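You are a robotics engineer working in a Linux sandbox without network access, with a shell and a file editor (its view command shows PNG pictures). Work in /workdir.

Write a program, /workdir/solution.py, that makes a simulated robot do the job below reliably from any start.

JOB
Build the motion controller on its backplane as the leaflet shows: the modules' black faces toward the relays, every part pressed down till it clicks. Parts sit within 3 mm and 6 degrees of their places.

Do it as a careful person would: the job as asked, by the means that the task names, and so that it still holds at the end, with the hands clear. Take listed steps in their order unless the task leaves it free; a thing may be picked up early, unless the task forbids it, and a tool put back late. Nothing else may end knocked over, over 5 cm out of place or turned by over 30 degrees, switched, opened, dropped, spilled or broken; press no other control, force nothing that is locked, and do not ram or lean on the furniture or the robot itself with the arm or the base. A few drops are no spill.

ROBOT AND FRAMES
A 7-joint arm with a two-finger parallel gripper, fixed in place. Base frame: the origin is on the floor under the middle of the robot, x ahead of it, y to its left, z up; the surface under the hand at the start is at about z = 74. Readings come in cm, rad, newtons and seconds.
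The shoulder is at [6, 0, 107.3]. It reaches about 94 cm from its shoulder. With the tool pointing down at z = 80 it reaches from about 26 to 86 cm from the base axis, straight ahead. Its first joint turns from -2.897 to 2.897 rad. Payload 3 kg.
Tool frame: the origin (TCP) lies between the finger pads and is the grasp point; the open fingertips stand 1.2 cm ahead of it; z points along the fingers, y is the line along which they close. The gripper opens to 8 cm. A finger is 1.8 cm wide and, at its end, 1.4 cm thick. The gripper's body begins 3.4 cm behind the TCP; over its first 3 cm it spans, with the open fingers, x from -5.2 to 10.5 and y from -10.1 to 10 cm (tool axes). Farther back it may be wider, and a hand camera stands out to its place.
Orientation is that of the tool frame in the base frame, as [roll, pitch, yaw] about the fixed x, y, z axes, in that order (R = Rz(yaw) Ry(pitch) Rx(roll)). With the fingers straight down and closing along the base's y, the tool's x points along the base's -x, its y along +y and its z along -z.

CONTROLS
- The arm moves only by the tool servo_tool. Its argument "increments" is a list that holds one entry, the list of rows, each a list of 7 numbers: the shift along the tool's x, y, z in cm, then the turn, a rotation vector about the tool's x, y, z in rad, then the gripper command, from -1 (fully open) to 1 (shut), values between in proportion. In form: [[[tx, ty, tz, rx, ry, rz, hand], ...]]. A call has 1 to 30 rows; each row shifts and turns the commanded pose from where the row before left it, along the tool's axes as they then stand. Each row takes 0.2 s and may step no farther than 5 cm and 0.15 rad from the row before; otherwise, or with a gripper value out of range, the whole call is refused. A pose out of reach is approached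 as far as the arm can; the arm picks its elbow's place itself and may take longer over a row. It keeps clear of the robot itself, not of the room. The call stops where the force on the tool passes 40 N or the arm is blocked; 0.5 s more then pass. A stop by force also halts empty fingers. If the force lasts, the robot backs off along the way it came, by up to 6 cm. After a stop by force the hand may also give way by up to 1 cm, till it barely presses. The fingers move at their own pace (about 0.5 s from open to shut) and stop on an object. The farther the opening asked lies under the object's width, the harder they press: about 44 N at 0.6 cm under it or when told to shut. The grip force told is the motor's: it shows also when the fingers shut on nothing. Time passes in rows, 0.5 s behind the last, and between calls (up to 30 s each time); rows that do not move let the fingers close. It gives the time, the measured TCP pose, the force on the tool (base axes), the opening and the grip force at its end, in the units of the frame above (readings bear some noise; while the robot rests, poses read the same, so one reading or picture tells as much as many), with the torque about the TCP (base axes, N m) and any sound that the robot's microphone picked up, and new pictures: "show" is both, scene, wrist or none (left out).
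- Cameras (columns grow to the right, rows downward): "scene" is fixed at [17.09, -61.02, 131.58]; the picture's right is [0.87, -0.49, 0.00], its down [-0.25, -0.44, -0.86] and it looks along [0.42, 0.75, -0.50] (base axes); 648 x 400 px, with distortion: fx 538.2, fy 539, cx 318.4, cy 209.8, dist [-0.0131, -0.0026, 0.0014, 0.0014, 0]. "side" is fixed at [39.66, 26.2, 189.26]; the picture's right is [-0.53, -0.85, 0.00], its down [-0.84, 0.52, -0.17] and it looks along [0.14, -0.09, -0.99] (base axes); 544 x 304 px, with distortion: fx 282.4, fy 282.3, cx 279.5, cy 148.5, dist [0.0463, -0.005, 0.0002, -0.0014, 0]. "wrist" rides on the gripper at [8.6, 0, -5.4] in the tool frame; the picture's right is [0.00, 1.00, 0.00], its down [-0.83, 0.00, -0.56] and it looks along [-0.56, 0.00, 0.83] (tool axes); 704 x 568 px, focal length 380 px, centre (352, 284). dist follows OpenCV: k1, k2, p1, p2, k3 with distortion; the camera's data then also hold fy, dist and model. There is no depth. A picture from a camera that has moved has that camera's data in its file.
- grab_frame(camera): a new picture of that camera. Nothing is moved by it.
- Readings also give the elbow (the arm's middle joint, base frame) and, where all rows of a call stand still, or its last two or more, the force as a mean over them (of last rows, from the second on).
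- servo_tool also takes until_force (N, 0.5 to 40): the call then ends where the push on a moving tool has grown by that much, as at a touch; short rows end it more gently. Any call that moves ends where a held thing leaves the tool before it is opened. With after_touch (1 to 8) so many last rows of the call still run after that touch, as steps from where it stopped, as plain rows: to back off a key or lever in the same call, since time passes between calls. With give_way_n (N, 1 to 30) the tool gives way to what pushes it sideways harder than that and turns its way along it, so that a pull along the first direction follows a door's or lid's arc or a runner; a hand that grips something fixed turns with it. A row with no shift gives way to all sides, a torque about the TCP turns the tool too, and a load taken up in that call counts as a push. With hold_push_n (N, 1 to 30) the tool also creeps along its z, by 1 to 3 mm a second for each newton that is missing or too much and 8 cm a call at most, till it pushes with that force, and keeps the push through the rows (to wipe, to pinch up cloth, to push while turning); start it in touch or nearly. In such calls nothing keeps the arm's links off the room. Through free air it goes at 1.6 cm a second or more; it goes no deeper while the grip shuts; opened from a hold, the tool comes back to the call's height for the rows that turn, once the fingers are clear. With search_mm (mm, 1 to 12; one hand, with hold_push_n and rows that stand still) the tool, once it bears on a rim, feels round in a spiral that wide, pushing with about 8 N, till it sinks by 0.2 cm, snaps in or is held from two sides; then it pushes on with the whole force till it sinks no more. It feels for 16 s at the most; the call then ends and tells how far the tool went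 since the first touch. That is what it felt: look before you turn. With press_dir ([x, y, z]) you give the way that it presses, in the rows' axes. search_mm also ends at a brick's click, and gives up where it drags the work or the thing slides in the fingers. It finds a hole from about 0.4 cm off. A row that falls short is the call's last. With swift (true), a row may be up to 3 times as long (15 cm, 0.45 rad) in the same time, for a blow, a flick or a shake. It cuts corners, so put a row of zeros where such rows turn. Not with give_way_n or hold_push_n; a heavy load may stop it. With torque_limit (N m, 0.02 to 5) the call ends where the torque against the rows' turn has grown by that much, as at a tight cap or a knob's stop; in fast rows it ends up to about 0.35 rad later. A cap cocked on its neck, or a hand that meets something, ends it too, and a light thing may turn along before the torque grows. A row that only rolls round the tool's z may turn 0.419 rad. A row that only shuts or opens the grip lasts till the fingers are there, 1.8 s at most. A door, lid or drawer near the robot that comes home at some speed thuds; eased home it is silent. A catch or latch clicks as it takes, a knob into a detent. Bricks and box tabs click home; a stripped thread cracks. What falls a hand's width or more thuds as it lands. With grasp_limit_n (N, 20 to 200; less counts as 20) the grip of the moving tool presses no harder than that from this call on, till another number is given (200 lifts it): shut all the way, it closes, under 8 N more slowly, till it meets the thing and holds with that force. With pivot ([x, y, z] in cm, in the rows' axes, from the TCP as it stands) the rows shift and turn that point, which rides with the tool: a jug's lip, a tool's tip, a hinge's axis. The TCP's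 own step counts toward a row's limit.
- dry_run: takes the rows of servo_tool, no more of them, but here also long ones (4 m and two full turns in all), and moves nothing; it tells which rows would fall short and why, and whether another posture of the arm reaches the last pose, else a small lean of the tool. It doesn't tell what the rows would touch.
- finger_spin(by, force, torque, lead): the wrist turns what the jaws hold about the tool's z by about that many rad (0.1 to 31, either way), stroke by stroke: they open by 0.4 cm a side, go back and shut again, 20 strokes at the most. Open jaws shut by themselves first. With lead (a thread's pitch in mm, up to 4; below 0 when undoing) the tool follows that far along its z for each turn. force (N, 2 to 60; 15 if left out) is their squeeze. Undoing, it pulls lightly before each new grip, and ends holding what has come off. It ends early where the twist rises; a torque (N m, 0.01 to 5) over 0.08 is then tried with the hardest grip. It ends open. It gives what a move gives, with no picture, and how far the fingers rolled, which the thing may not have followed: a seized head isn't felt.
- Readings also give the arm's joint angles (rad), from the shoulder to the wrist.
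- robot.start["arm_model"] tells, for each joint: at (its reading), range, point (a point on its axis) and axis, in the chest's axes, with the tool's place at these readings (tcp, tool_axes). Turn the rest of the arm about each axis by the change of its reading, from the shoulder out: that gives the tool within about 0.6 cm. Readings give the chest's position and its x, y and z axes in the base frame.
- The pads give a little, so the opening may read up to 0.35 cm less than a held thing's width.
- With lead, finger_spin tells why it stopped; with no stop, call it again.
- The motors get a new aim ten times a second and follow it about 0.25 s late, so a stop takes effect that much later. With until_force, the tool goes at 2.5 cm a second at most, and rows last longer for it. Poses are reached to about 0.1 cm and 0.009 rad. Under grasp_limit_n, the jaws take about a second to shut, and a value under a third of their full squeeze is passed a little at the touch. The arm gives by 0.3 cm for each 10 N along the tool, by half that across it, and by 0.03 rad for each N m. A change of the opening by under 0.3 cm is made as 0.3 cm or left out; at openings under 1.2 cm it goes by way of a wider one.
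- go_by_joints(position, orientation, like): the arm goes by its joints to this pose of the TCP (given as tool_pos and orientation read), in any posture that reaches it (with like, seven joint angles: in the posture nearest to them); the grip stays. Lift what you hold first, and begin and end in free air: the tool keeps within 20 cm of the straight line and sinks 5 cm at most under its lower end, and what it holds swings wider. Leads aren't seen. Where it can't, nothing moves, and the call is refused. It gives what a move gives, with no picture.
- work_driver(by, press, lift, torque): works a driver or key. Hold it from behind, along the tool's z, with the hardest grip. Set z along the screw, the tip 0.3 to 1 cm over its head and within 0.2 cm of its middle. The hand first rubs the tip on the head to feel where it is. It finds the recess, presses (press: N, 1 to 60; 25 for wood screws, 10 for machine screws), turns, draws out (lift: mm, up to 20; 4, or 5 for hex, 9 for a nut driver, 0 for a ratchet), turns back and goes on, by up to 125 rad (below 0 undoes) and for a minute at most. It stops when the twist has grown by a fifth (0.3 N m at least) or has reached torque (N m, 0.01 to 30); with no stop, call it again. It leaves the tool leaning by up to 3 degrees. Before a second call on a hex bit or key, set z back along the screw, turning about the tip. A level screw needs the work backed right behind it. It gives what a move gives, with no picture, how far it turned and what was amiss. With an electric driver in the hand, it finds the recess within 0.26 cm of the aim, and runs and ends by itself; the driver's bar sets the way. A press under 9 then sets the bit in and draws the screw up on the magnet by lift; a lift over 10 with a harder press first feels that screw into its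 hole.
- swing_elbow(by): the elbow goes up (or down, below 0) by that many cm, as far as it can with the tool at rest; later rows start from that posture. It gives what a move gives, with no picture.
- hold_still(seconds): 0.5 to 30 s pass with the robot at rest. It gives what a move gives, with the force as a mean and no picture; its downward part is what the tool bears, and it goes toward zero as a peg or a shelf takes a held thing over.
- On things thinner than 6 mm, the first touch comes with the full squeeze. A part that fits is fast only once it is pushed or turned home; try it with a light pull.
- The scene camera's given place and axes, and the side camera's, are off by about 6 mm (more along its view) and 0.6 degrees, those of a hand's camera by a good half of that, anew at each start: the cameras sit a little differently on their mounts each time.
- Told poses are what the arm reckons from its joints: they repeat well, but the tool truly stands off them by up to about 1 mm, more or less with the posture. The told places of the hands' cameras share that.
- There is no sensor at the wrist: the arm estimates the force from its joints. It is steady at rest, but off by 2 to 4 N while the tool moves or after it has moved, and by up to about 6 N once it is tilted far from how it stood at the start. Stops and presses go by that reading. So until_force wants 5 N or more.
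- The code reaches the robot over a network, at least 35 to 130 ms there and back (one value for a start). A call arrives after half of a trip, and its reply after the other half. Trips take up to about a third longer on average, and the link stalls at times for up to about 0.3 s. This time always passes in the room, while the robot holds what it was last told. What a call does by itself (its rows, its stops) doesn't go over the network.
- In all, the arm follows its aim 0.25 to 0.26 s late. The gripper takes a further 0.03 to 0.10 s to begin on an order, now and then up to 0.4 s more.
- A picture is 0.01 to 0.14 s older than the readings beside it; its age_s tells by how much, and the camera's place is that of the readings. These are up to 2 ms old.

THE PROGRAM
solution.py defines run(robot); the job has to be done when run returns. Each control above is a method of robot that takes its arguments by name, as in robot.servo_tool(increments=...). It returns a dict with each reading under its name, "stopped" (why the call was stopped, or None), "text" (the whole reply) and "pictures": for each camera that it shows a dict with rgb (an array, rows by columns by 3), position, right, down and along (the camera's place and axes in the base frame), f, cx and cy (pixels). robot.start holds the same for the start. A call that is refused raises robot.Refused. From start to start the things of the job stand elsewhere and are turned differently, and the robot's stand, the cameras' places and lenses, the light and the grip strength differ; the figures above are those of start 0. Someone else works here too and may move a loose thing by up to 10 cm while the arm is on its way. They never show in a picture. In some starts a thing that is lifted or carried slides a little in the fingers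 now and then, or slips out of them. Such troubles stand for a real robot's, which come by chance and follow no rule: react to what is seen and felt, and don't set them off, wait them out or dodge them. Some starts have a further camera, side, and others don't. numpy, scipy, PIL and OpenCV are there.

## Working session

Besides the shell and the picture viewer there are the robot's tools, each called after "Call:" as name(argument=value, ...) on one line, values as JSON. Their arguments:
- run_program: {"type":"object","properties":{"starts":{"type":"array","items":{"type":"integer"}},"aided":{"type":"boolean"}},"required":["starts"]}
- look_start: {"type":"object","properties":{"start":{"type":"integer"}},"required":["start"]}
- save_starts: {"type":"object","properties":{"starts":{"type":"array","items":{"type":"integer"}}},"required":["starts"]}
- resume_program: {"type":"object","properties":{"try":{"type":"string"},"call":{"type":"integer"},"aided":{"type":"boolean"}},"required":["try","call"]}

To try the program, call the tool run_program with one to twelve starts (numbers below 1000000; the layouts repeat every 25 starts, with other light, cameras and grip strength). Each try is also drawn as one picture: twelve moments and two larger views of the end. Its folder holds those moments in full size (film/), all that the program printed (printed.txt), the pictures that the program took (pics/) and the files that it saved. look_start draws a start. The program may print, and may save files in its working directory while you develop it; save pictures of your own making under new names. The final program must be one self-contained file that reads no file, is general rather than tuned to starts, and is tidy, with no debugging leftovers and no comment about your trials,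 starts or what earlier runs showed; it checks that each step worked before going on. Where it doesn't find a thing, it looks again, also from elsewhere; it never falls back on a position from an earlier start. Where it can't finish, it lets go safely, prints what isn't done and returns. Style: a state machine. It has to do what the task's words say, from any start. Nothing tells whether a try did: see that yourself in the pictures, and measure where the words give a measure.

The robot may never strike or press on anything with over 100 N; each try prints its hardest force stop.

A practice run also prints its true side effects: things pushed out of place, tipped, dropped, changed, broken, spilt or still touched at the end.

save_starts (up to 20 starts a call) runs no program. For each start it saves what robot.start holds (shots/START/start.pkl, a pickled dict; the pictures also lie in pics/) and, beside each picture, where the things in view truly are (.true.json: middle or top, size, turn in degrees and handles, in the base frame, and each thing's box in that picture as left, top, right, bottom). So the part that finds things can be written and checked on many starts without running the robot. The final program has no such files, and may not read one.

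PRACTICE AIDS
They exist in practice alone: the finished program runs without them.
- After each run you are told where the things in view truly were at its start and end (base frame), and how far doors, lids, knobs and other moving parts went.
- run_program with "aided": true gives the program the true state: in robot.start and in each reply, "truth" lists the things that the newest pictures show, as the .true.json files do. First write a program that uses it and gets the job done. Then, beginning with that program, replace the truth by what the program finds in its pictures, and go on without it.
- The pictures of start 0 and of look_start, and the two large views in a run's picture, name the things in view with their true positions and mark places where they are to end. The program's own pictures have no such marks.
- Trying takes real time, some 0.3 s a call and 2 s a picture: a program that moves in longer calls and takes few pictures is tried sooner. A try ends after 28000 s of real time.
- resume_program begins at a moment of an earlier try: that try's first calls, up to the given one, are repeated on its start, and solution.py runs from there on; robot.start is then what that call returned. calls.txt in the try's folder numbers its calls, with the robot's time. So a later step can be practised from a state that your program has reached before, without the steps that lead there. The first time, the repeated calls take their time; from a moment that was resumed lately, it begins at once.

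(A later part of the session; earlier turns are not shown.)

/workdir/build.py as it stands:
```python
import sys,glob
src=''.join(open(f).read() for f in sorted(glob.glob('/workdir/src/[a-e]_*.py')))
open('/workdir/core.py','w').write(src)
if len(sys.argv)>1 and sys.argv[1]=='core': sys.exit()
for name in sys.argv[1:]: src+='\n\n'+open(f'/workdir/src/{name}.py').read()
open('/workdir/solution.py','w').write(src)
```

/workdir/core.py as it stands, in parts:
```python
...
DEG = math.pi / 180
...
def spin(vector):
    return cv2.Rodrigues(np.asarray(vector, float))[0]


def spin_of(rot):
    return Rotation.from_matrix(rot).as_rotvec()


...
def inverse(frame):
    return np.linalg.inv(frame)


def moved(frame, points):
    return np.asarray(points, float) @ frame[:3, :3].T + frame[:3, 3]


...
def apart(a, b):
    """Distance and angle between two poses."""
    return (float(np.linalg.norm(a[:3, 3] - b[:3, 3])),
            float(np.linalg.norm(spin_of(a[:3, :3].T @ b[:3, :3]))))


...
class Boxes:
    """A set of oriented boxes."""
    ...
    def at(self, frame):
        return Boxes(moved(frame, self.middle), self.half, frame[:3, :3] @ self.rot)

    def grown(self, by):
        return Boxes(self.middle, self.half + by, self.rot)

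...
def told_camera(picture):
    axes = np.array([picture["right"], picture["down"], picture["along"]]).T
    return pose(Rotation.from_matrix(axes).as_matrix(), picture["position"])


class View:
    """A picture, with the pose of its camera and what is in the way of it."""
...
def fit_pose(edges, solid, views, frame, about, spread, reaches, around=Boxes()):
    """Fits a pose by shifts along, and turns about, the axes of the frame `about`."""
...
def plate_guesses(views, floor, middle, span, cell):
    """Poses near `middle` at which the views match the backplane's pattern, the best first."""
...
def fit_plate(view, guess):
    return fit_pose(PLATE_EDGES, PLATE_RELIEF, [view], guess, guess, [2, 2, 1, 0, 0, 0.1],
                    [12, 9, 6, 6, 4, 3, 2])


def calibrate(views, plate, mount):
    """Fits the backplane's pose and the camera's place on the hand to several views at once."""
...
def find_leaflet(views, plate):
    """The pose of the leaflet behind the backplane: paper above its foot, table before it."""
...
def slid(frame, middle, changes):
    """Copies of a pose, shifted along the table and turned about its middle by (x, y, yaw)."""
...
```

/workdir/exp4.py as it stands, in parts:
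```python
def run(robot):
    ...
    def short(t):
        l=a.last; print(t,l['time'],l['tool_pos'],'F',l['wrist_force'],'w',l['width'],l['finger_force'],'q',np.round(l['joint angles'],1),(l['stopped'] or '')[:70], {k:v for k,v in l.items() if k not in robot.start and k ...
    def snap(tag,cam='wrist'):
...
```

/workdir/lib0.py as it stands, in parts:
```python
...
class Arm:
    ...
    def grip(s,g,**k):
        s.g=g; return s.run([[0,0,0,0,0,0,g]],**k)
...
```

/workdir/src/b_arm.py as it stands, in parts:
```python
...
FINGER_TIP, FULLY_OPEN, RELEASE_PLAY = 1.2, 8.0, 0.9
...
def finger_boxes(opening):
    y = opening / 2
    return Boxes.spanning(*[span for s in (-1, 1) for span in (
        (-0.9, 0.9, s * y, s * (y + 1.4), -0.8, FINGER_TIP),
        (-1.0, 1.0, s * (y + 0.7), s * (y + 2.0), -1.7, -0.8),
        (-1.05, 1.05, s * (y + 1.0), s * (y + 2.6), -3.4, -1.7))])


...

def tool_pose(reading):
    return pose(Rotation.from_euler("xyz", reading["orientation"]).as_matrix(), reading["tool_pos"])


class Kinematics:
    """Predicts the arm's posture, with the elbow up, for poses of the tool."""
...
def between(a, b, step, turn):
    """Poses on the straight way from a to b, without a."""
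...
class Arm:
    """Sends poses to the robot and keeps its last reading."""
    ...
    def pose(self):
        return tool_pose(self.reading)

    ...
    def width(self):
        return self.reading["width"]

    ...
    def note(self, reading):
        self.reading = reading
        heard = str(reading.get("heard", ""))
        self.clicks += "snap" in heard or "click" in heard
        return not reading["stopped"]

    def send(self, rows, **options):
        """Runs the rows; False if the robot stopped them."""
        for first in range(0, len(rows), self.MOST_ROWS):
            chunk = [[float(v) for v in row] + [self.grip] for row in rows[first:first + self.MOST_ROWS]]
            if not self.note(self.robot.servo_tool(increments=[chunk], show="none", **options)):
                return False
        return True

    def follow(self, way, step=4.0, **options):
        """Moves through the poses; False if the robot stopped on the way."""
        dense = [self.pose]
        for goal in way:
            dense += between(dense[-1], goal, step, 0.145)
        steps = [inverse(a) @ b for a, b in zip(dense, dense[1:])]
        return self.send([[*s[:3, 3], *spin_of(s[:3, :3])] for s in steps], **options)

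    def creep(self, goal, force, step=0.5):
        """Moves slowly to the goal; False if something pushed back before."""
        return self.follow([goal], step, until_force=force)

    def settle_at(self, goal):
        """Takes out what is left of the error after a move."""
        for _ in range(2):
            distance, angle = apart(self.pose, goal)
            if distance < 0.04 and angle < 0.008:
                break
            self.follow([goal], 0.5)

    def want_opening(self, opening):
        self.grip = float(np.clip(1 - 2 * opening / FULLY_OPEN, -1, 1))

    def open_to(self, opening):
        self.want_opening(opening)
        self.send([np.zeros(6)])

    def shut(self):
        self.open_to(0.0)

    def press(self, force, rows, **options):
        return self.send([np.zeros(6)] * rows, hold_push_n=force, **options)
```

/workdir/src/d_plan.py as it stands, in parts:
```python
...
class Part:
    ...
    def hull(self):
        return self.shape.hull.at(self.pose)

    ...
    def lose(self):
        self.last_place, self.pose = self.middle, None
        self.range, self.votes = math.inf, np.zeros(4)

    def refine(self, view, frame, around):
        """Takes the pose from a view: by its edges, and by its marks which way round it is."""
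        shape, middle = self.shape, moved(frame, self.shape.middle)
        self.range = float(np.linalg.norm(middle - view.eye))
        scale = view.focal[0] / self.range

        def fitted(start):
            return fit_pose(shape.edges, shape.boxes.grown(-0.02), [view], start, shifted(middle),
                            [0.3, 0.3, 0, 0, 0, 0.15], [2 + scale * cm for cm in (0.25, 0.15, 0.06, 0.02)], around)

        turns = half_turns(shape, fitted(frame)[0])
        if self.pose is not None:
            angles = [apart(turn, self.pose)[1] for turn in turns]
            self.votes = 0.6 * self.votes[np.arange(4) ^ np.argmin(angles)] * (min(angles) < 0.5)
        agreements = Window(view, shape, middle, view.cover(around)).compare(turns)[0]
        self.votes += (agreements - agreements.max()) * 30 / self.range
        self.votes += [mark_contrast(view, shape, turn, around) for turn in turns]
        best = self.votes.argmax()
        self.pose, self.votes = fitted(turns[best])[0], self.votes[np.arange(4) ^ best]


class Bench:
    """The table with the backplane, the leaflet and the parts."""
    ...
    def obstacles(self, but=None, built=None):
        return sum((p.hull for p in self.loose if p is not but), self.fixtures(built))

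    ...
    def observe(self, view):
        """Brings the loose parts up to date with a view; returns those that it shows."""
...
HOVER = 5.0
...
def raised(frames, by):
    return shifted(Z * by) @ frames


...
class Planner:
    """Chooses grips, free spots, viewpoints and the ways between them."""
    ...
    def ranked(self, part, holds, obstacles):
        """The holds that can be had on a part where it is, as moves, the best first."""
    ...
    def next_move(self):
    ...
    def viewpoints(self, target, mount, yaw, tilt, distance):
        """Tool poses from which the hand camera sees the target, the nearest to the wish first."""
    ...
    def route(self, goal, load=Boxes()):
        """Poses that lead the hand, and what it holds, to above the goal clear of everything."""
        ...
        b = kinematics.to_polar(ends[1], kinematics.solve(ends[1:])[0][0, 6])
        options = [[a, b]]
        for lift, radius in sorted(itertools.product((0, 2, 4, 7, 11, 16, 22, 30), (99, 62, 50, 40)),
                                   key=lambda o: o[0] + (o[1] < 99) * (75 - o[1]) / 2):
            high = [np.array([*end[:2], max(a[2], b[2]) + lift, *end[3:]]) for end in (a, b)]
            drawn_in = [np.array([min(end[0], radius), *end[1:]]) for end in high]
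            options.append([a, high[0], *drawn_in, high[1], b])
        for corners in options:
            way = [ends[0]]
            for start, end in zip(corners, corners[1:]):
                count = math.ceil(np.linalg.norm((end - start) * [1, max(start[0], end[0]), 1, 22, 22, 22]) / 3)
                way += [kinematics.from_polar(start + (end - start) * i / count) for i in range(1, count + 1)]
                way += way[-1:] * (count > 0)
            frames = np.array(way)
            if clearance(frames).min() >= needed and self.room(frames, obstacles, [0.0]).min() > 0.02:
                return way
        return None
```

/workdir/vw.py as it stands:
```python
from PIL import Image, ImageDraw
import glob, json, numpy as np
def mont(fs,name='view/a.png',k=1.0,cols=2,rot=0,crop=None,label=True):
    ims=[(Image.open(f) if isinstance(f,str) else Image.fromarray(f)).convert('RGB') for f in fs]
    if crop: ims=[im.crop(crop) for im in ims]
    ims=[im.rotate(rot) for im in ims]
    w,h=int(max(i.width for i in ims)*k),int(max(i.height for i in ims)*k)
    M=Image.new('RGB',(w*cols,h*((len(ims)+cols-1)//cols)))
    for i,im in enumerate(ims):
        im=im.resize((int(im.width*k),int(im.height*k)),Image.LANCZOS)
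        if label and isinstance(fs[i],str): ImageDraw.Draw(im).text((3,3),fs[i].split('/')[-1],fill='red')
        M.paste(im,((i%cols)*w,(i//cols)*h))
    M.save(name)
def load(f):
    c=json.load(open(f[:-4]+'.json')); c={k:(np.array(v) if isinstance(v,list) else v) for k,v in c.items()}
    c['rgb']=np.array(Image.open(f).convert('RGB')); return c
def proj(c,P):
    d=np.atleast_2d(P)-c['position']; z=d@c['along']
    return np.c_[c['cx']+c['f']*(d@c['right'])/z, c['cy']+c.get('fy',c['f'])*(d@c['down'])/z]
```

```bash
cd /workdir; python3 - <<'E'
s=open('src/b_arm.py').read()
old=s[s.index("    def send(self, rows"):s.index("    def creep(self")]
new='''    def send(self, rows, **options):
        """Runs the rows; False if the robot stopped them."""
        rows = [[float(value) for value in row] + [self.grip] for row in rows]
        return self.note(self.robot.servo_tool(increments=[rows], show="none", **options))

    def follow(self, way, step=4.0, **options):
        """Moves through the poses; False if the robot stopped on the way or fell short."""
        dense = [self.pose]
        for goal in way:
            dense += between(dense[-1], goal, step, 0.14)
        for first in range(1, len(dense), self.MOST_ROWS - 1):
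            chunk = [self.pose] + between(self.pose, dense[first], 4.9, 0.148) + dense[first + 1:first + self.MOST_ROWS - 1]
            steps = [inverse(a) @ b for a, b in zip(chunk, chunk[1:])][:self.MOST_ROWS]
            if not self.send([[*s[:3, 3], *spin_of(s[:3, :3])] for s in steps], **options):
                return False
            distance, angle = apart(self.pose, chunk[-1])
            if distance > 1.5 or angle > 0.1:
                return False
        return True

'''
s=s.replace(old,new)
open('src/b_arm.py','w').write(s)
s=open('src/d_plan.py').read()
s=s.replace("best = self.votes.argmax()","best = (self.votes + [0.02, 0, 0, 0]).argmax()")
s=s.replace("            way = [ends[0]]\n","            way = [ends[0]] * 2\n")
open('src/d_plan.py','w').write(s)
E
cat > src/e_machine.py <<'E'


# ---------------------------------------------------------------------------- the state machine

TABLE_HEIGHT = 74.0


class State(enum.Enum):
    FIND_PLATE = enum.auto()
    SURVEY = enum.auto()
    SEARCH = enum.auto()
    CHOOSE = enum.auto()
    APPROACH = enum.auto()
    GRASP = enum.auto()
    SET_DOWN = enum.auto()
    INSERT = enum.auto()
    VERIFY = enum.auto()
    RECOVER = enum.auto()
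    INSPECT = enum.auto()
    GIVE_UP = enum.auto()
    DONE = enum.auto()


class Builder:
    """Each state is the method of its name; it does one step and returns the next state."""

    MOST_MOVES = 16

    def __init__(self, robot):
        self.robot, self.arm = robot, Arm(robot)
        self.bench = Bench(TABLE_HEIGHT)
        self.planner = Planner(self.arm, Kinematics(robot.start), self.bench)
        self.mount = inverse(self.arm.pose) @ told_camera(robot.start["pictures"]["wrist"])
        self.tint = None
        self.views = []
        self.move = self.grip = None
        self.moves = 0
        self.trouble = ""

    def run(self):
        state = State.FIND_PLATE
        while state is not State.DONE:
            state = self.step(state)

    def step(self, state):
        try:
            return getattr(self, state.name.lower())()
        except self.robot.Refused as refusal:
            return State.DONE if state is State.GIVE_UP else self.fail(f"the robot refused a call ({refusal})")

    def fail(self, trouble):
        self.trouble = trouble
        return State.GIVE_UP

    # ------------------------------------------------------------------ moving and looking

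    @property
    def load(self):
        """What the hand holds, in the tool's frame."""
        return self.bench.held.shape.hull.at(inverse(self.grip)) if self.bench.held else Boxes()

    def holding(self):
        return abs(self.arm.width - self.move.hold.width) < 0.35

    def travel(self, goal):
        """Goes round everything to the goal, and feels its way down for the last part."""
        way = self.planner.route(goal, self.load)
        if way is None or not self.arm.follow(way, 3.2):
            return False
        return apart(way[-1], goal)[0] < 0.1 or self.arm.creep(goal, 10)

    def rise(self, by):
        return self.arm.follow([raised(self.arm.pose, by)], 1.5)

    def view_of(self, picture):
        tool = self.arm.pose
        return View(picture, tool @ self.mount, self.tint, tool, finger_boxes(self.arm.width).grown(0.25).at(tool))

    def picture(self):
        view = self.view_of(self.robot.grab_frame(camera="wrist")["pictures"]["wrist"])
        if self.bench.held:
            self.bench.held.pose = view.tool @ inverse(self.grip)
        return view

    def look_at(self, target, yaw, tilt, distance):
        """A view of the target from about the wished side, or None if none can be reached."""
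        self.arm.want_opening(FULLY_OPEN)
        for tool in self.planner.viewpoints(target, self.mount, yaw, tilt, distance)[:3]:
            if self.travel(tool):
                return self.picture()
        return None

    def bearing(self, point):
        way = point - self.planner.kinematics.shoulder
        return math.atan2(way[1], way[0])

    def scan(self, target, turn=0.0, tilt=0.0, distance=36):
        """Looks at a place and updates the parts; returns those that it saw."""
        view = self.look_at(target, self.bearing(target) + turn, tilt, distance)
        return self.bench.observe(view) if view else []

    # ------------------------------------------------------------------ states

    def find_plate(self):
        """Finds the backplane in the first pictures, else by looking round, and the leaflet behind it."""
        bench, shoulder = self.bench, self.planner.kinematics.shoulder
        views = [self.view_of(picture) if name == "wrist" else View(picture, told_camera(picture))
                 for name, picture in self.robot.start["pictures"].items()]
        for bearing in np.array([0, 45, -45, 90, -90, 135, -135]) * DEG:
            guess = plate_guesses(views, bench.floor, shoulder + 15 * X, 80, 1.0)[0][1]
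            view = self.look_at(moved(guess, 4 * Y), self.bearing(guess[:3, 3]), 0.0, 45)
            if view:
                views.append(view)
                _, guess = max((plate_guesses([view], floor, guess[:3, 3], 9, 0.4)[0]
                                for floor in bench.floor + np.arange(-4, 5, 2)), key=lambda g: g[0])
                plate, share = fit_plate(view, guess)
                if share > 0.75:
                    bench.plate, self.views, self.tint = plate, [view], view.tint
                    bench.leaflet = find_leaflet(views, plate)[0]
                    return State.SURVEY
            ahead = [*(shoulder + 55 * spin(Z * bearing) @ X)[:2], bench.floor]
            views += filter(None, [self.look_at(np.array(ahead), bearing, 0.0, 50)])
        return self.fail("the backplane was not found")

    def survey(self):
        """Looks the table over, and calibrates the hand camera on the backplane."""
        bench = self.bench
        shots = [(x, y, 0, 0, 37) for x, y in ((-32, 12), (-30, -14), (0, -17), (30, -14), (32, 12))]
        shots += [(6, 0, -90, 0, 21), (0, 0, -170, 45, 21), (0, 0, 0, -10, 21), (-6, 0, 90, 0, 21), (0, 4, 0, 50, 22)]
        for x, y, turn, tilt, distance in shots:
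            target = moved(bench.plate, [x, y, 0])
            self.views += filter(None, [self.look_at(target, self.bearing(target) + turn * DEG, tilt * DEG, distance)])
        bench.plate, self.mount, share = calibrate(self.views, bench.plate, self.mount)
        if share < 0.75:
            return self.fail("the backplane could not be measured")
        for view in self.views:
            view.frame = view.tool @ self.mount
        bench.leaflet = find_leaflet(self.views, bench.plate)[0]
        for view in self.views:
            bench.observe(view)
        self.views = []
        return State.CHOOSE

    def search(self):
        """Looks for missing parts where they were last, then all over the table."""
        bench = self.bench
        places = [(p.last_place, turn, 30) for turn in (0, 1.4) for p in bench.missing if p.last_place is not None]
        places += [(moved(bench.plate, [x, y, 0]), turn, distance) for turn, distance in ((0.5, 34), (-1.2, 28))
                   for x, y in ((0, 14), (-22, 16), (-45, 18), (-42, -8), (-20, -20), (-18, 0), (18, 0), (20, -20),
                                (42, -8), (45, 18), (22, 16))]
        for place, turn, distance in places:
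            self.scan(place, turn, 12 * DEG, distance)
            if not bench.missing:
                return State.CHOOSE
        return self.fail("not found: " + ", ".join(p.shape.name for p in bench.missing))

    def choose(self):
        """Plans the next grip."""
        bench = self.bench
        if bench.built == len(bench.steps):
            return State.INSPECT
        if bench.missing:
            return State.SEARCH
        name = bench.steps[bench.built][0].name
        self.moves += 1
        if self.moves > self.MOST_MOVES:
            return self.fail(f"the {name} did not go in")
        self.move = self.planner.next_move()
        if self.move is None:
            for part in bench.loose:
                if part.shape.name == name:
                    self.scan(part.middle, 0.8 * self.moves, 10 * DEG, 22)
            self.moves += 3
            return State.CHOOSE
        return State.APPROACH

    def approach(self):
        """Brings the open hand over the part, and makes sure that the plan still fits."""
        move, part = self.move, self.move.part
        self.arm.want_opening(move.opening)
        if not self.travel(raised(move.grip_pose, HOVER)):
            return State.RECOVER
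        before = part.pose
        if part not in self.bench.observe(self.picture()):
            if part.pose is not None:
                part.lose()
            return State.CHOOSE
        distance, angle = apart(before, part.pose)
        if distance > 1.5 or angle > 0.3 or not self.planner.ranked(part, [move.hold], self.bench.obstacles(part)):
            return State.CHOOSE
        return State.GRASP

    def grasp(self):
        """Goes down, shuts the fingers and checks their width."""
        arm, move = self.arm, self.move
        goal = move.grip_pose
        arm.follow([raised(goal, HOVER)], 0.7)
        if not arm.creep(goal, 9) and apart(arm.pose, goal)[0] > 0.3:
            return State.RECOVER
        arm.settle_at(goal)
        arm.shut()
        if not self.holding():
            arm.open_to(move.opening)
            return State.RECOVER
        self.bench.held, self.grip = move.part, move.hold.tool
        return State.INSERT if move.seating else State.SET_DOWN

    def set_down(self):
        """Carries the part to its free spot and lets go once it touches the table."""
        arm, move = self.arm, self.move
        goal = move.target @ move.hold.put
        if not (self.travel(raised(goal, 2.0)) and self.holding()):
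            return State.RECOVER
        for force in (5, 8):
            if arm.creep(raised(goal, -0.2), force, 0.2) or apart(arm.pose, goal)[0] < 0.3:
                break
        if not self.holding():
            return State.RECOVER
        self.let_go(move.target, 2.4)
        return State.CHOOSE

    def let_go(self, where, play):
        part, self.bench.held = self.bench.held, None
        part.pose, part.range = where, math.inf
        self.arm.open_to(min(self.move.hold.width + play, FULLY_OPEN))

    def check_grip(self):
        """Measures how the part sits between the fingers, as it may have slid."""
        view, part = self.picture(), self.bench.held
        part.pose, share = fit_pose(part.shape.edges, part.shape.boxes.grown(-0.02), [view], part.pose, view.tool,
                                    [0.3, 0, 0.3, 0, 0.1, 0], [12, 8, 5, 3, 2])
        if share > 0.5:
            self.grip = inverse(part.pose) @ view.tool
        self.bench.observe(view)

    def insert(self):
        """Carries the part over its seat and presses it in till it clicks."""
        arm, seat, shape = self.arm, self.move.target, self.move.part.shape
        if not (self.travel(raised(seat @ self.grip, shape.plug + 1.0)) and self.holding()):
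            return State.RECOVER
        self.check_grip()
        arm.settle_at(raised(seat @ self.grip, shape.plug + 0.6))
        arm.clicks = 0
        arm.creep(raised(seat @ self.grip, -0.1), 7, 0.15)
        for search in (3, 5):
            if not arm.clicks and self.holding():
                arm.press(30, 5, search_mm=search, press_dir=(-arm.pose[2, :3]).tolist())
        if not arm.clicks:
            return State.RECOVER
        self.let_go(seat, RELEASE_PLAY)
        return State.VERIFY

    def verify(self):
        """Looks whether the part sits in its seat."""
        self.rise(HOVER)
        self.move.part.seated = True
        self.bench.built += 1
        self.moves = 0
        self.bench.observe(self.picture())
        return State.CHOOSE

    def recover(self):
        """After a stop, a miss or a slip: gets clear, and finds out where the part is now."""
        bench, part = self.bench, self.move.part
        if bench.held and not self.holding():
            self.let_go(self.arm.pose @ inverse(self.grip), 2.4)
            part.lose()
        self.rise(3.0)
        if bench.held:
            return self.fail("stuck")
        if part.pose is not None:
            part.range = math.inf
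            self.scan(part.middle, 0.8 * self.moves, 10 * DEG, 22)
        return State.CHOOSE

    def inspect(self):
        self.look_at(self.bench.plate[:3, 3], self.bearing(self.bench.plate[:3, 3]), 0.0, 32)
        return State.DONE

    def give_up(self):
        print("Not done:", self.trouble)
        return State.DONE


def run(robot):
    Builder(robot).run()
E
cat > src/dev.py <<'E'
import pickle, time as _time, traceback
np.set_printoptions(precision=2, suppress=True, linewidth=200)
LOG = []
STOP_AT = globals().get('STOP_AT', 99)
_step, _picture, _note, _send = Builder.step, Builder.picture, Arm.note, Arm.send
CUR = {'calls': 0}
def P(*a): print(*a, flush=True)
def desc(f): return '(%.1f %.1f %.2f) up%s' % (*f[:3, 3], np.round(f[2, :3], 2))
def step(self, state):
    CUR['state'] = state.name; CUR['b'] = self
    if self.bench.built >= STOP_AT and state is State.CHOOSE and not self.bench.missing: return State.DONE
    t = _time.process_time()
    if state is State.APPROACH:
        m = self.move; g = m.grip_pose
        P('  MOVE', m.part.shape.name, 'SEAT' if m.seating else 'turn' if (m.hold.up != m.part.up).any() else 'shift', m.part.middle, m.part.up, 'tilt %.0f skew %.0f open %.1f merit %.2f' % (np.degrees(np.arcsin(g[2, 0])), np.degrees(m.hold.skew), m.opening, m.hold.merit), '->', m.target[:3, 3])
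    out = _step(self, state)
    P('[%d] t=%.0f c=%d %s -> %s (%.1fs)' % (self.bench.built, self.arm.reading['time'], CUR['calls'], state.name, out.name, _time.process_time() - t))
    if state is State.SURVEY:
        P('plate', self.bench.plate[:3, 3], 'mount', self.mount[:3, 3], 'leaflet', (inverse(self.bench.plate) @ self.bench.leaflet)[:2, 3])
        for p in self.bench.parts: P('   ', p.shape.name, None if p.pose is None else (p.middle, p.up, round(p.range), p.votes))
    return out
def picture(self):
    b = self.bench
    snap = pickle.dumps(([(p.pose, p.range, p.votes, p.seated) for p in b.parts], b.plate, b.leaflet, b.built, b.bare))
    v = _picture(self)
    LOG.append(dict(state=CUR['state'], tool=v.tool, width=self.arm.width, mount=self.mount, tint=v.tint, grip=self.grip, snap=snap, call=CUR['calls'],
                    held=b.parts.index(b.held) if b.held else None, focus=b.parts.index(self.move.part) if self.move else None,
                    target=self.move.target if self.move else None, truth=CUR.get('truth')))
    P('    pic', len(LOG), CUR['state'])
    return v
def send(self, rows, **o):
    ok = _send(self, rows, **o); r = self.reading
    if r['stopped'] or r.get('heard') or o:
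        P('    c%d' % CUR['calls'], {k: v for k, v in o.items() if k != 'press_dir'}, r['tool_pos'], 'F', r['wrist_force'], 'w', r['width'], r.get('heard', ''), r.get('the tool went since the first touch', ''), (r['stopped'] or '')[:110])
    return ok
_cg = Builder.check_grip
def check_grip(self):
    g = self.grip; _cg(self); d = inverse(g) @ self.grip
    P('    grip change', d[:3, 3], '%.1f deg' % np.degrees(spin_of(d[:3, :3])[1]))
Builder.step, Builder.picture, Arm.send, Builder.check_grip = step, picture, send, check_grip
class Spy:
    def __init__(self, r): self.r = r; self.start = r.start; self.Refused = r.Refused
    def __getattr__(self, n):
        f = getattr(self.r, n)
        def g(**k):
            CUR['calls'] += 1; out = f(**k)
            if n == 'grab_frame':
                CUR['truth'] = out.get('truth')
                if 'keys' not in CUR: CUR['keys'] = 1; P(list(out))
            return out
        return g
_run = run
def run(robot):
    import sys, io
    t = _time.time()
    try: _run(Spy(robot))
    except Exception: traceback.print_exc(file=sys.stdout)
    pickle.dump(LOG, open('log.pkl', 'wb'))
    b = CUR['b']
    print('\n' * 3 + '.' * 1500 + '\nRESULT built', b.bench.built, b.trouble, 'sim %.0f real %.0f' % (b.arm.reading['time'], _time.time() - t))
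E
echo "STOP_AT=1" > src/stop.py; python3 build.py stop dev; python3 -c "import solution"
```

```text
(no output)
```

Call:
run_program(starts=[0], aided=true)

```text
start 0: the program ran to its end; ended at 109 s after 50 calls; force stops 0; side effects: none; picture: runs/007_start0/film.png
truly, at the start (base frame, cm): supply module middle [75.8, 12.0, 75.9], turned -67.0 degrees; processor module middle [74.7, 27.9, 76.2], turned 178.0 degrees; input module middle [56.0, 63.3, 75.2], turned 141.0 degrees; output module middle [58.7, -12.4, 75.2], turned -130.0 degrees; safety module middle [77.3, -10.7, 75.2], turned -124.0 degrees; axis module middle [49.0, -5.8, 75.5], turned -107.0 degrees; terminal block middle [61.1, 51.3, 74.7], turned -95.0 degrees; memory block middle [82.5, 43.3, 74.7], turned -25.0 degrees; terminal block middle [58.1, 35.9, 74.7], turned -172.0 degrees; terminal block middle [72.5, -23.9, 74.7], turned -102.0 degrees; terminal block middle [47.8, -16.3, 74.7], turned 62.0 degrees; terminal block middle [46.2, 6.9, 74.7], turned -174.0 degrees; plug-in relay middle [46.7, 34.9, 75.1], turned 42.0 degrees; plug-in relay middle [38.7, 18.9, 75.1], turned -19.0 degrees; plug-in relay middle [66.1, 36.8, 75.1], turned 50.0 degrees; fuse carrier middle [44.9, 28.1, 74.7], turned 139.0 degrees
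truly, at the end (base frame, cm): supply module middle [63.7, 26.8, 78.2], turned -90.0 degrees; processor module middle [74.7, 27.9, 76.2], turned 178.0 degrees; input module middle [56.0, 63.3, 75.2], turned 141.0 degrees; output module middle [58.7, -12.4, 75.2], turned -130.0 degrees; safety module middle [77.3, -10.7, 75.2], turned -124.0 degrees; axis module middle [49.0, -5.8, 75.5], turned -107.0 degrees; terminal block middle [61.1, 51.3, 74.7], turned -95.0 degrees; memory block middle [82.5, 43.3, 74.7], turned -25.0 degrees; terminal block middle [58.1, 35.9, 74.7], turned -172.0 degrees; terminal block middle [72.5, -23.9, 74.7], turned -102.0 degrees; terminal block middle [47.8, -16.3, 74.7], turned 62.0 degrees; terminal block middle [46.2, 6.9, 74.7], turned -174.0 degrees; plug-in relay middle [46.7, 34.9, 75.1], turned 42.0 degrees; plug-in relay middle [38.7, 18.9, 75.1], turned -19.0 degrees; plug-in relay middle [66.1, 36.8, 75.1], turned 50.0 degrees; fuse carrier middle [44.9, 28.1, 74.7], turned 139.0 degrees
t=79 c=35 APPROACH -> GRASP (0.5s)
    c37 {'until_force': 9} [62.42, -25.41, 79.16] F [-1.3, -1.3, -0.3] w 7.79   
[0] t=86 c=40 GRASP -> INSERT (0.0s)
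    c42 {'until_force': 10} [63.71, 26.58, 82.28] F [-0.7, -1.7, -1.1] w 5.37   
    pic 14 INSERT
solution.py:849: RuntimeWarning: invalid value encountered in log
  light = np.where(shown, np.log(view.tones_at(pixels[None])[0].max(1) + 0.03), np.nan)
    grip change [ 0.04 -0.   -0.09] 0.2 deg
    c46 {'until_force': 7} [63.74, 26.55, 81.11] F [-2.6, 0.0, -1.5] w 5.37   stopped in row 9: the force on the tool changed by as much as was asked; the commanded pose now lies on the ro
    c47 {'hold_push_n': 30, 'search_mm': 3} [63.75, 26.59, 80.05] F [-2.8, 1.3, -0.7] w 5.39 snap [-0.02, 0.0, -0.11] stopped in row 5: it sank and bears again, or is held from two sides; the commanded pose is now the measured o
[0] t=108 c=48 INSERT -> VERIFY (0.4s)
    pic 15 VERIFY
[1] t=109 c=50 VERIFY -> CHOOSE (0.6s)



............................................................................................................................................................................................................................................................................................................................................................................................................................................................................................................................................................................................................................................................................................................................................................................................................................................................................................................................................................................................................................................................................................................................................................................................................................................................................................................................................................................................................................................................................................................................................................
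RESULT built 1  sim 109 real 61
```

```bash
cd /workdir; head -62 runs/007_start0/printed.txt | cut -c1-210; ls runs/007_start0 runs/007_start0/pics | head -30; python3 - <<'E'
from vw import *
mont(sorted(glob.glob('runs/007_start0/pics/*wrist.png'))[1:],cols=5,k=.42)
E
```

```text
['stopped', 'text', 'taken', 'truth', 'pictures']
    pic 1 FIND_PLATE
[0] t=2 c=2 FIND_PLATE -> SURVEY (1.7s)
    pic 2 SURVEY
    pic 3 SURVEY
    pic 4 SURVEY
    pic 5 SURVEY
    pic 6 SURVEY
    pic 7 SURVEY
    c16 {'until_force': 10} [55.56, 9.07, 84.07] F [-5.0, -0.7, -0.4] w 8.01   
    pic 8 SURVEY
    pic 9 SURVEY
    pic 10 SURVEY
    pic 11 SURVEY
[0] t=47 c=24 SURVEY -> CHOOSE (9.2s)
plate [60.5  16.83 73.99] mount [ 8.74 -0.06 -5.38] leaflet [-1.5 24. ]
    supply module (array([75.8 , 11.82, 75.89]), array([1., 0., 0.]), 23, array([ 0.19, -0.02, -0.06,  0.13]))
    processor module (array([74.77, 27.64, 76.19]), array([1., 0., 0.]), 36, array([ 0.07,  0.  , -0.03,  0.06]))
    input module (array([56.22, 63.05, 75.19]), array([1., 0., 0.]), 40, array([ 0.1 , -0.01, -0.01,  0.01]))
    output module (array([ 58.56, -12.54,  75.19]), array([1., 0., 0.]), 32, array([ 0.1 , -0.02, -0.06,  0.05]))
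    safety module (array([ 77.23, -10.95,  75.19]), array([1., 0., 0.]), 39, array([ 0.12, -0.01, -0.08,  0.04]))
    axis module (array([48.97, -5.83, 75.49]), array([1., 0., 0.]), 37, array([ 0.13, -0.01, -0.1 ,  0.05]))
    blue terminal block (array([61.24, 51.15, 74.69]), array([1., 0., 0.]), 35, array([ 0.08, -0.13, -0.13,  0.08]))
    memory block (array([82.12, 42.84, 74.99]), array([0., 1., 0.]), 40, array([ 0.  , -0.09, -0.09,  0.  ]))
    white terminal block (array([58.15, 35.7 , 74.69]), array([1., 0., 0.]), 28, array([ 0.17, -0.14, -0.14,  0.17]))
    red terminal block (array([ 72.31, -24.02,  74.69]), array([1., 0., 0.]), 38, array([ 0.07, -0.08, -0.08,  0.07]))
    yellow terminal block (array([ 47.71, -16.42,  74.69]), array([1., 0., 0.]), 38, array([ 0.06, -0.1 , -0.1 ,  0.06]))
    green terminal block (array([46.14,  6.81, 74.69]), array([1., 0., 0.]), 25, array([ 0.16, -0.41, -0.41,  0.16]))
    relay (array([46.91, 34.71, 75.09]), array([1., 0., 0.]), 33, array([ 0.  , -0.76, -0.76,  0.  ]))
    relay (array([66.15, 36.56, 75.09]), array([1., 0., 0.]), 34, array([ 0.  , -1.01, -1.01,  0.  ]))
    relay (array([38.64, 18.93, 75.09]), array([1., 0., 0.]), 35, array([ 0.  , -0.42, -0.42,  0.  ]))
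    fuse carrier (array([44.91, 27.89, 74.69]), array([1., 0., 0.]), 34, array([ 0.  , -0.94, -0.94,  0.  ]))
    fuse carrier (array([70.65,  1.9 , 74.69]), array([1., 0., 0.]), 27, array([ 0. , -1.5, -1.5,  0. ]))
[0] t=47 c=24 CHOOSE -> APPROACH (0.8s)
  MOVE supply module turn [75.8  11.82 75.89] [1. 0. 0.] tilt 47 skew 0 open 7.8 merit 1.11 -> [ 62.34 -25.18  73.99]
    pic 12 APPROACH
[0] t=59 c=26 APPROACH -> GRASP (0.3s)
    c28 {'until_force': 9} [75.59, 12.41, 76.38] F [1.0, 1.8, 1.2] w 8.01   
[0] t=65 c=30 GRASP -> SET_DOWN (0.0s)
    c32 {'until_force': 5} [62.5, -25.71, 78.03] F [-3.7, 1.0, 1.9] w 5.37   
[0] t=76 c=33 SET_DOWN -> CHOOSE (0.0s)
[0] t=76 c=33 CHOOSE -> APPROACH (0.3s)
  MOVE supply module SEAT [ 62.34 -25.18  77.34] [0. 0. 1.] tilt 0 skew 0 open 7.8 merit 1.83 -> [63.74 26.62 74.79]
    pic 13 APPROACH
[0] t=79 c=35 APPROACH -> GRASP (0.5s)
    c37 {'until_force': 9} [62.42, -25.41, 79.16] F [-1.3, -1.3, -0.3] w 7.79   
[0] t=86 c=40 GRASP -> INSERT (0.0s)
    c42 {'until_force': 10} [63.71, 26.58, 82.28] F [-0.7, -1.7, -1.1] w 5.37   
    pic 14 INSERT
solution.py:849: RuntimeWarning: invalid value encountered in log
  light = np.where(shown, np.log(view.tones_at(pixels[None])[0].max(1) + 0.03), np.nan)
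    grip change [ 0.04 -0.   -0.09] 0.2 deg
    c46 {'until_force': 7} [63.74, 26.55, 81.11] F [-2.6, 0.0, -1.5] w 5.37   stopped in row 9: the force on the tool changed by as much as was asked; the commanded pose now lies on the ro
    c47 {'hold_push_n': 30, 'search_mm': 3} [63.75, 26.59, 80.05] F [-2.8, 1.3, -0.7] w 5.39 snap [-0.02, 0.0, -0.11] stopped in row 5: it sank and bears again, or is held from two sides; the commanded pose is 
[0] t=108 c=48 INSERT -> VERIFY (0.4s)
    pic 15 VERIFY
[1] t=109 c=50 VERIFY -> CHOOSE (0.6s)



..................................................................................................................................................................................................................
RESULT built 1  sim 109 real 61
runs/007_start0:
calls.txt
film
film.png
log.pkl
pics
printed.txt
solution.py

runs/007_start0/pics:
000_scene.json
000_scene.png
000_side.json
000_side.png
000_wrist.json
000_wrist.png
002_wrist.json
002_wrist.png
005_wrist.json
005_wrist.png
007_wrist.json
007_wrist.png
010_wrist.json
010_wrist.png
012_wrist.json
012_wrist.png
015_wrist.json
015_wrist.png
017_wrist.json
017_wrist.png
```

View /workdir/view/a.png

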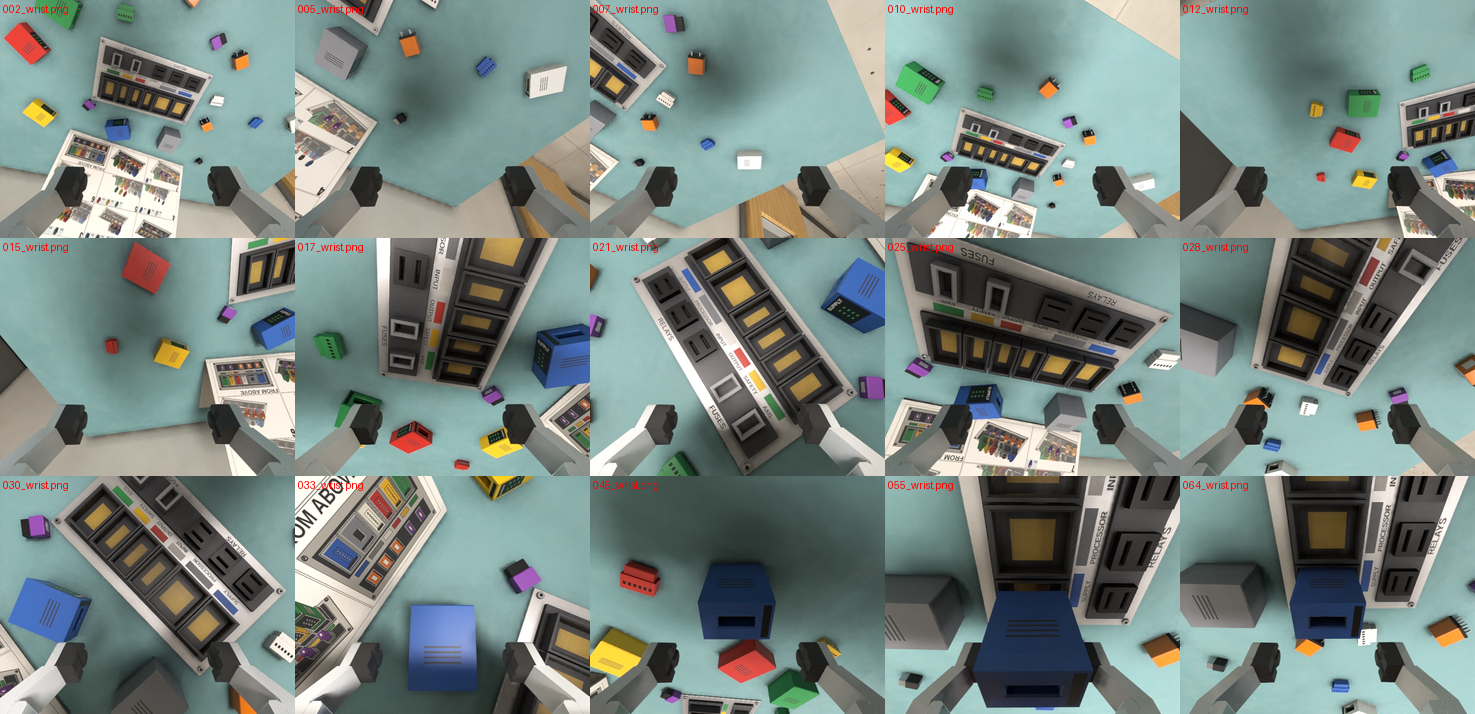

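```bash
cd /workdir; sed -i 's/np.log(view.tones_at(pixels\[None\])\[0\].max(1) + 0.03)/np.log(np.abs(view.tones_at(pixels[None])[0]).max(1) + 0.03)/' src/c_vision.py; python3 build.py dev
```

```text
(no output)
```

Call:
run_program(starts=[7,5], aided=true)

```text
start 7: the program ran to its end; ended at 137 s after 55 calls; force stops 0; side effects: ctl supply is still touched; picture: runs/008_start7/film.png
truly, at the start (base frame, cm): supply module middle [43.9, -4.5, 75.9], turned 18.0 degrees; processor module middle [78.6, 6.0, 76.2], turned 136.0 degrees; input module middle [79.5, 17.9, 75.2], turned -127.0 degrees; output module middle [44.6, -39.6, 75.2], turned -82.0 degrees; safety module middle [55.8, -41.8, 75.2], turned 115.0 degrees; axis module middle [65.0, -45.0, 75.5], turned -80.0 degrees; terminal block middle [49.2, 7.4, 74.7], turned -36.0 degrees; memory block middle [41.7, -20.3, 74.7], turned -10.0 degrees; terminal block middle [75.3, -6.4, 74.7], turned -11.0 degrees; terminal block middle [74.8, -44.8, 74.7], turned 172.0 degrees; terminal block middle [71.0, -29.1, 74.7], turned 79.0 degrees; terminal block middle [74.5, -19.5, 74.7], turned 28.0 degrees; plug-in relay middle [42.3, 13.7, 75.1], turned -145.0 degrees; plug-in relay middle [55.0, 3.4, 75.1], turned -64.0 degrees; plug-in relay middle [66.9, 8.0, 75.1], turned -59.0 degrees; fuse carrier middle [72.9, -36.7, 74.7], turned -153.0 degrees
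truly, at the end (base frame, cm): supply module middle [62.9, -9.3, 81.0], turned 111.0 degrees; processor module middle [78.6, 6.0, 76.2], turned 136.0 degrees; input module middle [79.5, 17.9, 75.2], turned -127.0 degrees; output module middle [44.6, -39.6, 75.2], turned -82.0 degrees; safety module middle [55.8, -41.8, 75.2], turned 115.0 degrees; axis module middle [65.0, -45.0, 75.5], turned -80.0 degrees; terminal block middle [49.2, 7.4, 74.7], turned -36.0 degrees; memory block middle [41.7, -20.3, 74.7], turned -10.0 degrees; terminal block middle [75.3, -6.4, 74.7], turned -11.0 degrees; terminal block middle [74.8, -44.8, 74.7], turned 172.0 degrees; terminal block middle [71.0, -29.1, 74.7], turned 79.0 degrees; terminal block middle [74.5, -19.5, 74.7], turned 28.0 degrees; plug-in relay middle [42.3, 13.7, 75.1], turned -145.0 degrees; plug-in relay middle [55.0, 3.4, 75.1], turned -64.0 degrees; plug-in relay middle [66.9, 8.0, 75.1], turned -59.0 degrees; fuse carrier middle [72.9, -36.7, 74.7], turned -153.0 degrees
14 APPROACH
[0] t=97 c=41 APPROACH -> GRASP (0.7s)
    c43 {'until_force': 9} [56.5, 15.14, 79.1] F [0.4, 0.2, -1.9] w 7.79   
[0] t=104 c=46 GRASP -> INSERT (0.0s)
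    c48 {'until_force': 10} [63.68, -13.11, 82.28] F [1.0, 0.9, 0.3] w 5.34   
    pic 15 INSERT
    grip change [0. 0. 0.] 0.0 deg
    c52 {'until_force': 7} [63.58, -13.18, 81.76] F [1.4, -0.6, -2.9] w 5.34   stopped in row 5: the force on the tool changed by as much as was asked; the commanded pose now lies on the ro
    c53 {'hold_push_n': 30, 'search_mm': 3} [63.61, -13.01, 77.55] F [0.4, -0.2, 1.2] w 5.37  [0.02, 0.17, -4.21] stopped in row 5: it sank and bears again, or is held from two sides; the commanded pose is now the measured o
    c54 {'hold_push_n': 30, 'search_mm': 5} [63.3, -13.3, 77.57] F [4.2, 1.4, 5.3] w 5.37  [-0.33, -0.3, 0.04] 
[0] t=136 c=54 INSERT -> RECOVER (0.4s)
[0] t=137 c=55 RECOVER -> GIVE_UP (0.0s)
Not done: stuck
[0] t=137 c=55 GIVE_UP -> DONE (0.0s)



............................................................................................................................................................................................................................................................................................................................................................................................................................................................................................................................................................................................................................................................................................................................................................................................................................................................................................................................................................................................................................................................................................................................................................................................................................................................................................................................................................................................................................................................................................................................................................
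RESULT built 0 stuck sim 137 real 70

start 5: the program ran to its end; ended at 46 s after 22 calls; force stops 0; side effects: none; picture: runs/008_start5/film.png
truly, at the start (base frame, cm): supply module middle [66.6, 35.6, 75.9], turned -162.0 degrees; processor module middle [27.2, 11.8, 76.2], turned -37.0 degrees; input module middle [42.9, 16.2, 75.2], turned 50.0 degrees; output module middle [44.2, -30.1, 75.2], turned -110.0 degrees; safety module middle [70.8, -23.6, 75.2], turned 18.0 degrees; axis module middle [59.2, -38.0, 75.5], turned 47.0 degrees; terminal block middle [48.4, 32.8, 74.7], turned -177.0 degrees; memory block middle [68.5, -5.4, 74.7], turned -3.0 degrees; terminal block middle [50.4, 15.3, 74.7], turned 170.0 degrees; terminal block middle [58.0, -47.4, 74.7], turned 8.0 degrees; terminal block middle [75.5, -36.4, 74.7], turned 177.0 degrees; terminal block middle [46.0, -10.1, 74.8], turned 164.0 degrees; plug-in relay middle [35.8, -13.9, 75.1], turned 12.0 degrees; plug-in relay middle [66.6, 16.8, 75.1], turned -108.0 degrees; plug-in relay middle [58.2, 21.5, 75.1], turned 52.0 degrees; fuse carrier middle [42.7, -2.2, 74.7], turned 166.0 degrees
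truly, at the end (base frame, cm): supply module middle [66.6, 35.6, 75.9], turned -162.0 degrees; processor module middle [27.2, 11.8, 76.2], turned -37.0 degrees; input module middle [42.9, 16.2, 75.2], turned 50.0 degrees; output module middle [44.2, -30.1, 75.2], turned -110.0 degrees; safety module middle [70.8, -23.6, 75.2], turned 18.0 degrees; axis module middle [59.2, -38.0, 75.5], turned 47.0 degrees; terminal block middle [48.4, 32.8, 74.7], turned -177.0 degrees; memory block middle [68.5, -5.4, 74.7], turned -3.0 degrees; terminal block middle [50.4, 15.3, 74.7], turned 170.0 degrees; terminal block middle [58.0, -47.4, 74.7], turned 8.0 degrees; terminal block middle [75.5, -36.4, 74.7], turned 177.0 degrees; terminal block middle [46.0, -10.1, 74.8], turned 164.0 degrees; plug-in relay middle [35.8, -13.9, 75.1], turned 12.0 degrees; plug-in relay middle [66.6, 16.8, 75.1], turned -108.0 degrees; plug-in relay middle [58.2, 21.5, 75.1], turned 52.0 degrees; fuse carrier middle [42.7, -2.2, 74.7], turned 166.0 degrees
['stopped', 'text', 'taken', 'truth', 'pictures']
    pic 1 FIND_PLATE
[0] t=3 c=2 FIND_PLATE -> SURVEY (1.7s)
    pic 2 SURVEY
    pic 3 SURVEY
    pic 4 SURVEY
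    pic 5 SURVEY
    pic 6 SURVEY
    pic 7 SURVEY
    pic 8 SURVEY
    pic 9 SURVEY
    pic 10 SURVEY
    pic 11 SURVEY
[0] t=46 c=22 SURVEY -> GIVE_UP (1.1s)
plate [56.02 -7.47 74.17] mount [ 8.79  0.54 -5.58] leaflet [-7.5  22.09]
    supply module None
    processor module None
    input module None
    output module None
    safety module None
    axis module None
    blue terminal block None
    memory block None
    white terminal block None
    red terminal block None
    yellow terminal block None
    green terminal block None
    relay None
    relay None
    relay None
    fuse carrier None
    fuse carrier None
Not done: the backplane could not be measured
[0] t=46 c=22 GIVE_UP -> DONE (0.0s)



............................................................................................................................................................................................................................................................................................................................................................................................................................................................................................................................................................................................................................................................................................................................................................................................................................................................................................................................................................................................................................................................................................................................................................................................................................................................................................................................................................................................................................................................................................................................................................
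RESULT built 0 the backplane could not be measured sim 46 real 20
```

```bash
cd /workdir; grep -v "^    pic\|^\.\.\.\|^$" runs/008_start7/printed.txt | sed -n 2,45p | cut -c1-170; python3 - <<'E'
from vw import *
mont(sorted(glob.glob('runs/008_start7/pics/*wrist.png'))[-4:],cols=4,k=.55)
E
```

```text
[0] t=3 c=2 FIND_PLATE -> SURVEY (1.7s)
    c16 {'until_force': 10} [51.84, -25.61, 84.28] F [0.0, -3.2, -2.0] w 7.99   
[0] t=46 c=24 SURVEY -> CHOOSE (9.4s)
plate [ 60.41 -22.92  73.96] mount [ 8.39 -0.03 -5.29] leaflet [ 1. 23.]
    supply module (array([43.87, -4.46, 75.86]), array([1., 0., 0.]), 36, array([ 0.12, -0.01, -0.01, -0.02]))
    processor module (array([78.52,  5.96, 76.16]), array([1., 0., 0.]), 42, array([ 0.05, -0.01, -0.01,  0.05]))
    input module None
    output module (array([ 44.53, -39.49,  75.16]), array([1., 0., 0.]), 33, array([ 0.14, -0.02, -0.05,  0.01]))
    safety module (array([ 55.9 , -41.54,  75.16]), array([1., 0., 0.]), 29, array([ 0.09, -0.03, -0.11,  0.  ]))
    axis module (array([ 64.97, -44.77,  75.46]), array([1., 0., 0.]), 35, array([ 0.13, -0.02, -0.07,  0.02]))
    blue terminal block (array([49.07,  7.48, 74.66]), array([1., 0., 0.]), 38, array([ 0.06, -0.08, -0.08,  0.06]))
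    memory block (array([ 41.43, -19.92,  74.96]), array([0., 1., 0.]), 35, array([ 0.  , -0.21, -0.21,  0.  ]))
    white terminal block (array([75.18, -6.21, 74.66]), array([1., 0., 0.]), 40, array([ 0.08, -0.06, -0.06,  0.08]))
    red terminal block (array([ 74.88, -44.54,  74.66]), array([1., 0., 0.]), 32, array([ 0.13, -0.21, -0.21,  0.13]))
    yellow terminal block (array([ 70.96, -28.93,  74.66]), array([1., 0., 0.]), 22, array([ 0.2 , -0.39, -0.39,  0.2 ]))
    green terminal block (array([ 74.42, -19.39,  74.66]), array([1., 0., 0.]), 22, array([ 0.2 , -0.27, -0.27,  0.2 ]))
    relay (array([66.86,  8.12, 75.06]), array([1., 0., 0.]), 34, array([ 0.  , -0.62, -0.62,  0.  ]))
    relay (array([54.82,  3.46, 75.06]), array([1., 0., 0.]), 45, array([ 0.  , -0.62, -0.62,  0.  ]))
    relay (array([41.23, 13.07, 76.01]), array([0., 0., 1.]), 34, array([ 0.  , -0.66, -0.66,  0.  ]))
    fuse carrier (array([ 72.81, -36.57,  74.66]), array([1., 0., 0.]), 26, array([ 0.  , -1.87, -1.87,  0.  ]))
    fuse carrier (array([ 54.19, -52.02,  74.66]), array([1., 0., 0.]), 38, array([ 0.  , -1.03, -1.03,  0.  ]))
[0] t=46 c=24 CHOOSE -> SEARCH (0.0s)
[0] t=59 c=26 SEARCH -> CHOOSE (0.7s)
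[0] t=59 c=26 CHOOSE -> APPROACH (1.0s)
  MOVE supply module turn [43.87 -4.46 75.86] [1. 0. 0.] tilt 47 skew 0 open 7.8 merit 1.11 -> [56.42 15.08 73.96]
[0] t=68 c=29 APPROACH -> GRASP (0.3s)
    c31 {'until_force': 9} [43.38, -4.76, 76.38] F [-1.9, -3.0, 0.0] w 7.99   
[0] t=74 c=34 GRASP -> SET_DOWN (0.0s)
    c37 {'until_force': 5} [56.69, 14.68, 78.0] F [1.4, 2.5, 0.6] w 5.37   stopped in row 11: the force on the tool changed by as much as was asked; the commanded pose no
[0] t=89 c=38 SET_DOWN -> CHOOSE (0.0s)
[0] t=89 c=38 CHOOSE -> APPROACH (0.4s)
  MOVE supply module SEAT [56.42 15.08 77.31] [0. 0. 1.] tilt 0 skew 0 open 7.8 merit 1.83 -> [ 63.61 -13.12  74.76]
[0] t=97 c=41 APPROACH -> GRASP (0.7s)
    c43 {'until_force': 9} [56.5, 15.14, 79.1] F [0.4, 0.2, -1.9] w 7.79   
[0] t=104 c=46 GRASP -> INSERT (0.0s)
    c48 {'until_force': 10} [63.68, -13.11, 82.28] F [1.0, 0.9, 0.3] w 5.34   
    grip change [0. 0. 0.] 0.0 deg
    c52 {'until_force': 7} [63.58, -13.18, 81.76] F [1.4, -0.6, -2.9] w 5.34   stopped in row 5: the force on the tool changed by as much as was asked; the commanded pose
    c53 {'hold_push_n': 30, 'search_mm': 3} [63.61, -13.01, 77.55] F [0.4, -0.2, 1.2] w 5.37  [0.02, 0.17, -4.21] stopped in row 5: it sank and bears again, or is held fr
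    c54 {'hold_push_n': 30, 'search_mm': 5} [63.3, -13.3, 77.57] F [4.2, 1.4, 5.3] w 5.37  [-0.33, -0.3, 0.04] 
[0] t=136 c=54 INSERT -> RECOVER (0.4s)
[0] t=137 c=55 RECOVER -> GIVE_UP (0.0s)
Not done: stuck
[0] t=137 c=55 GIVE_UP -> DONE (0.0s)
```

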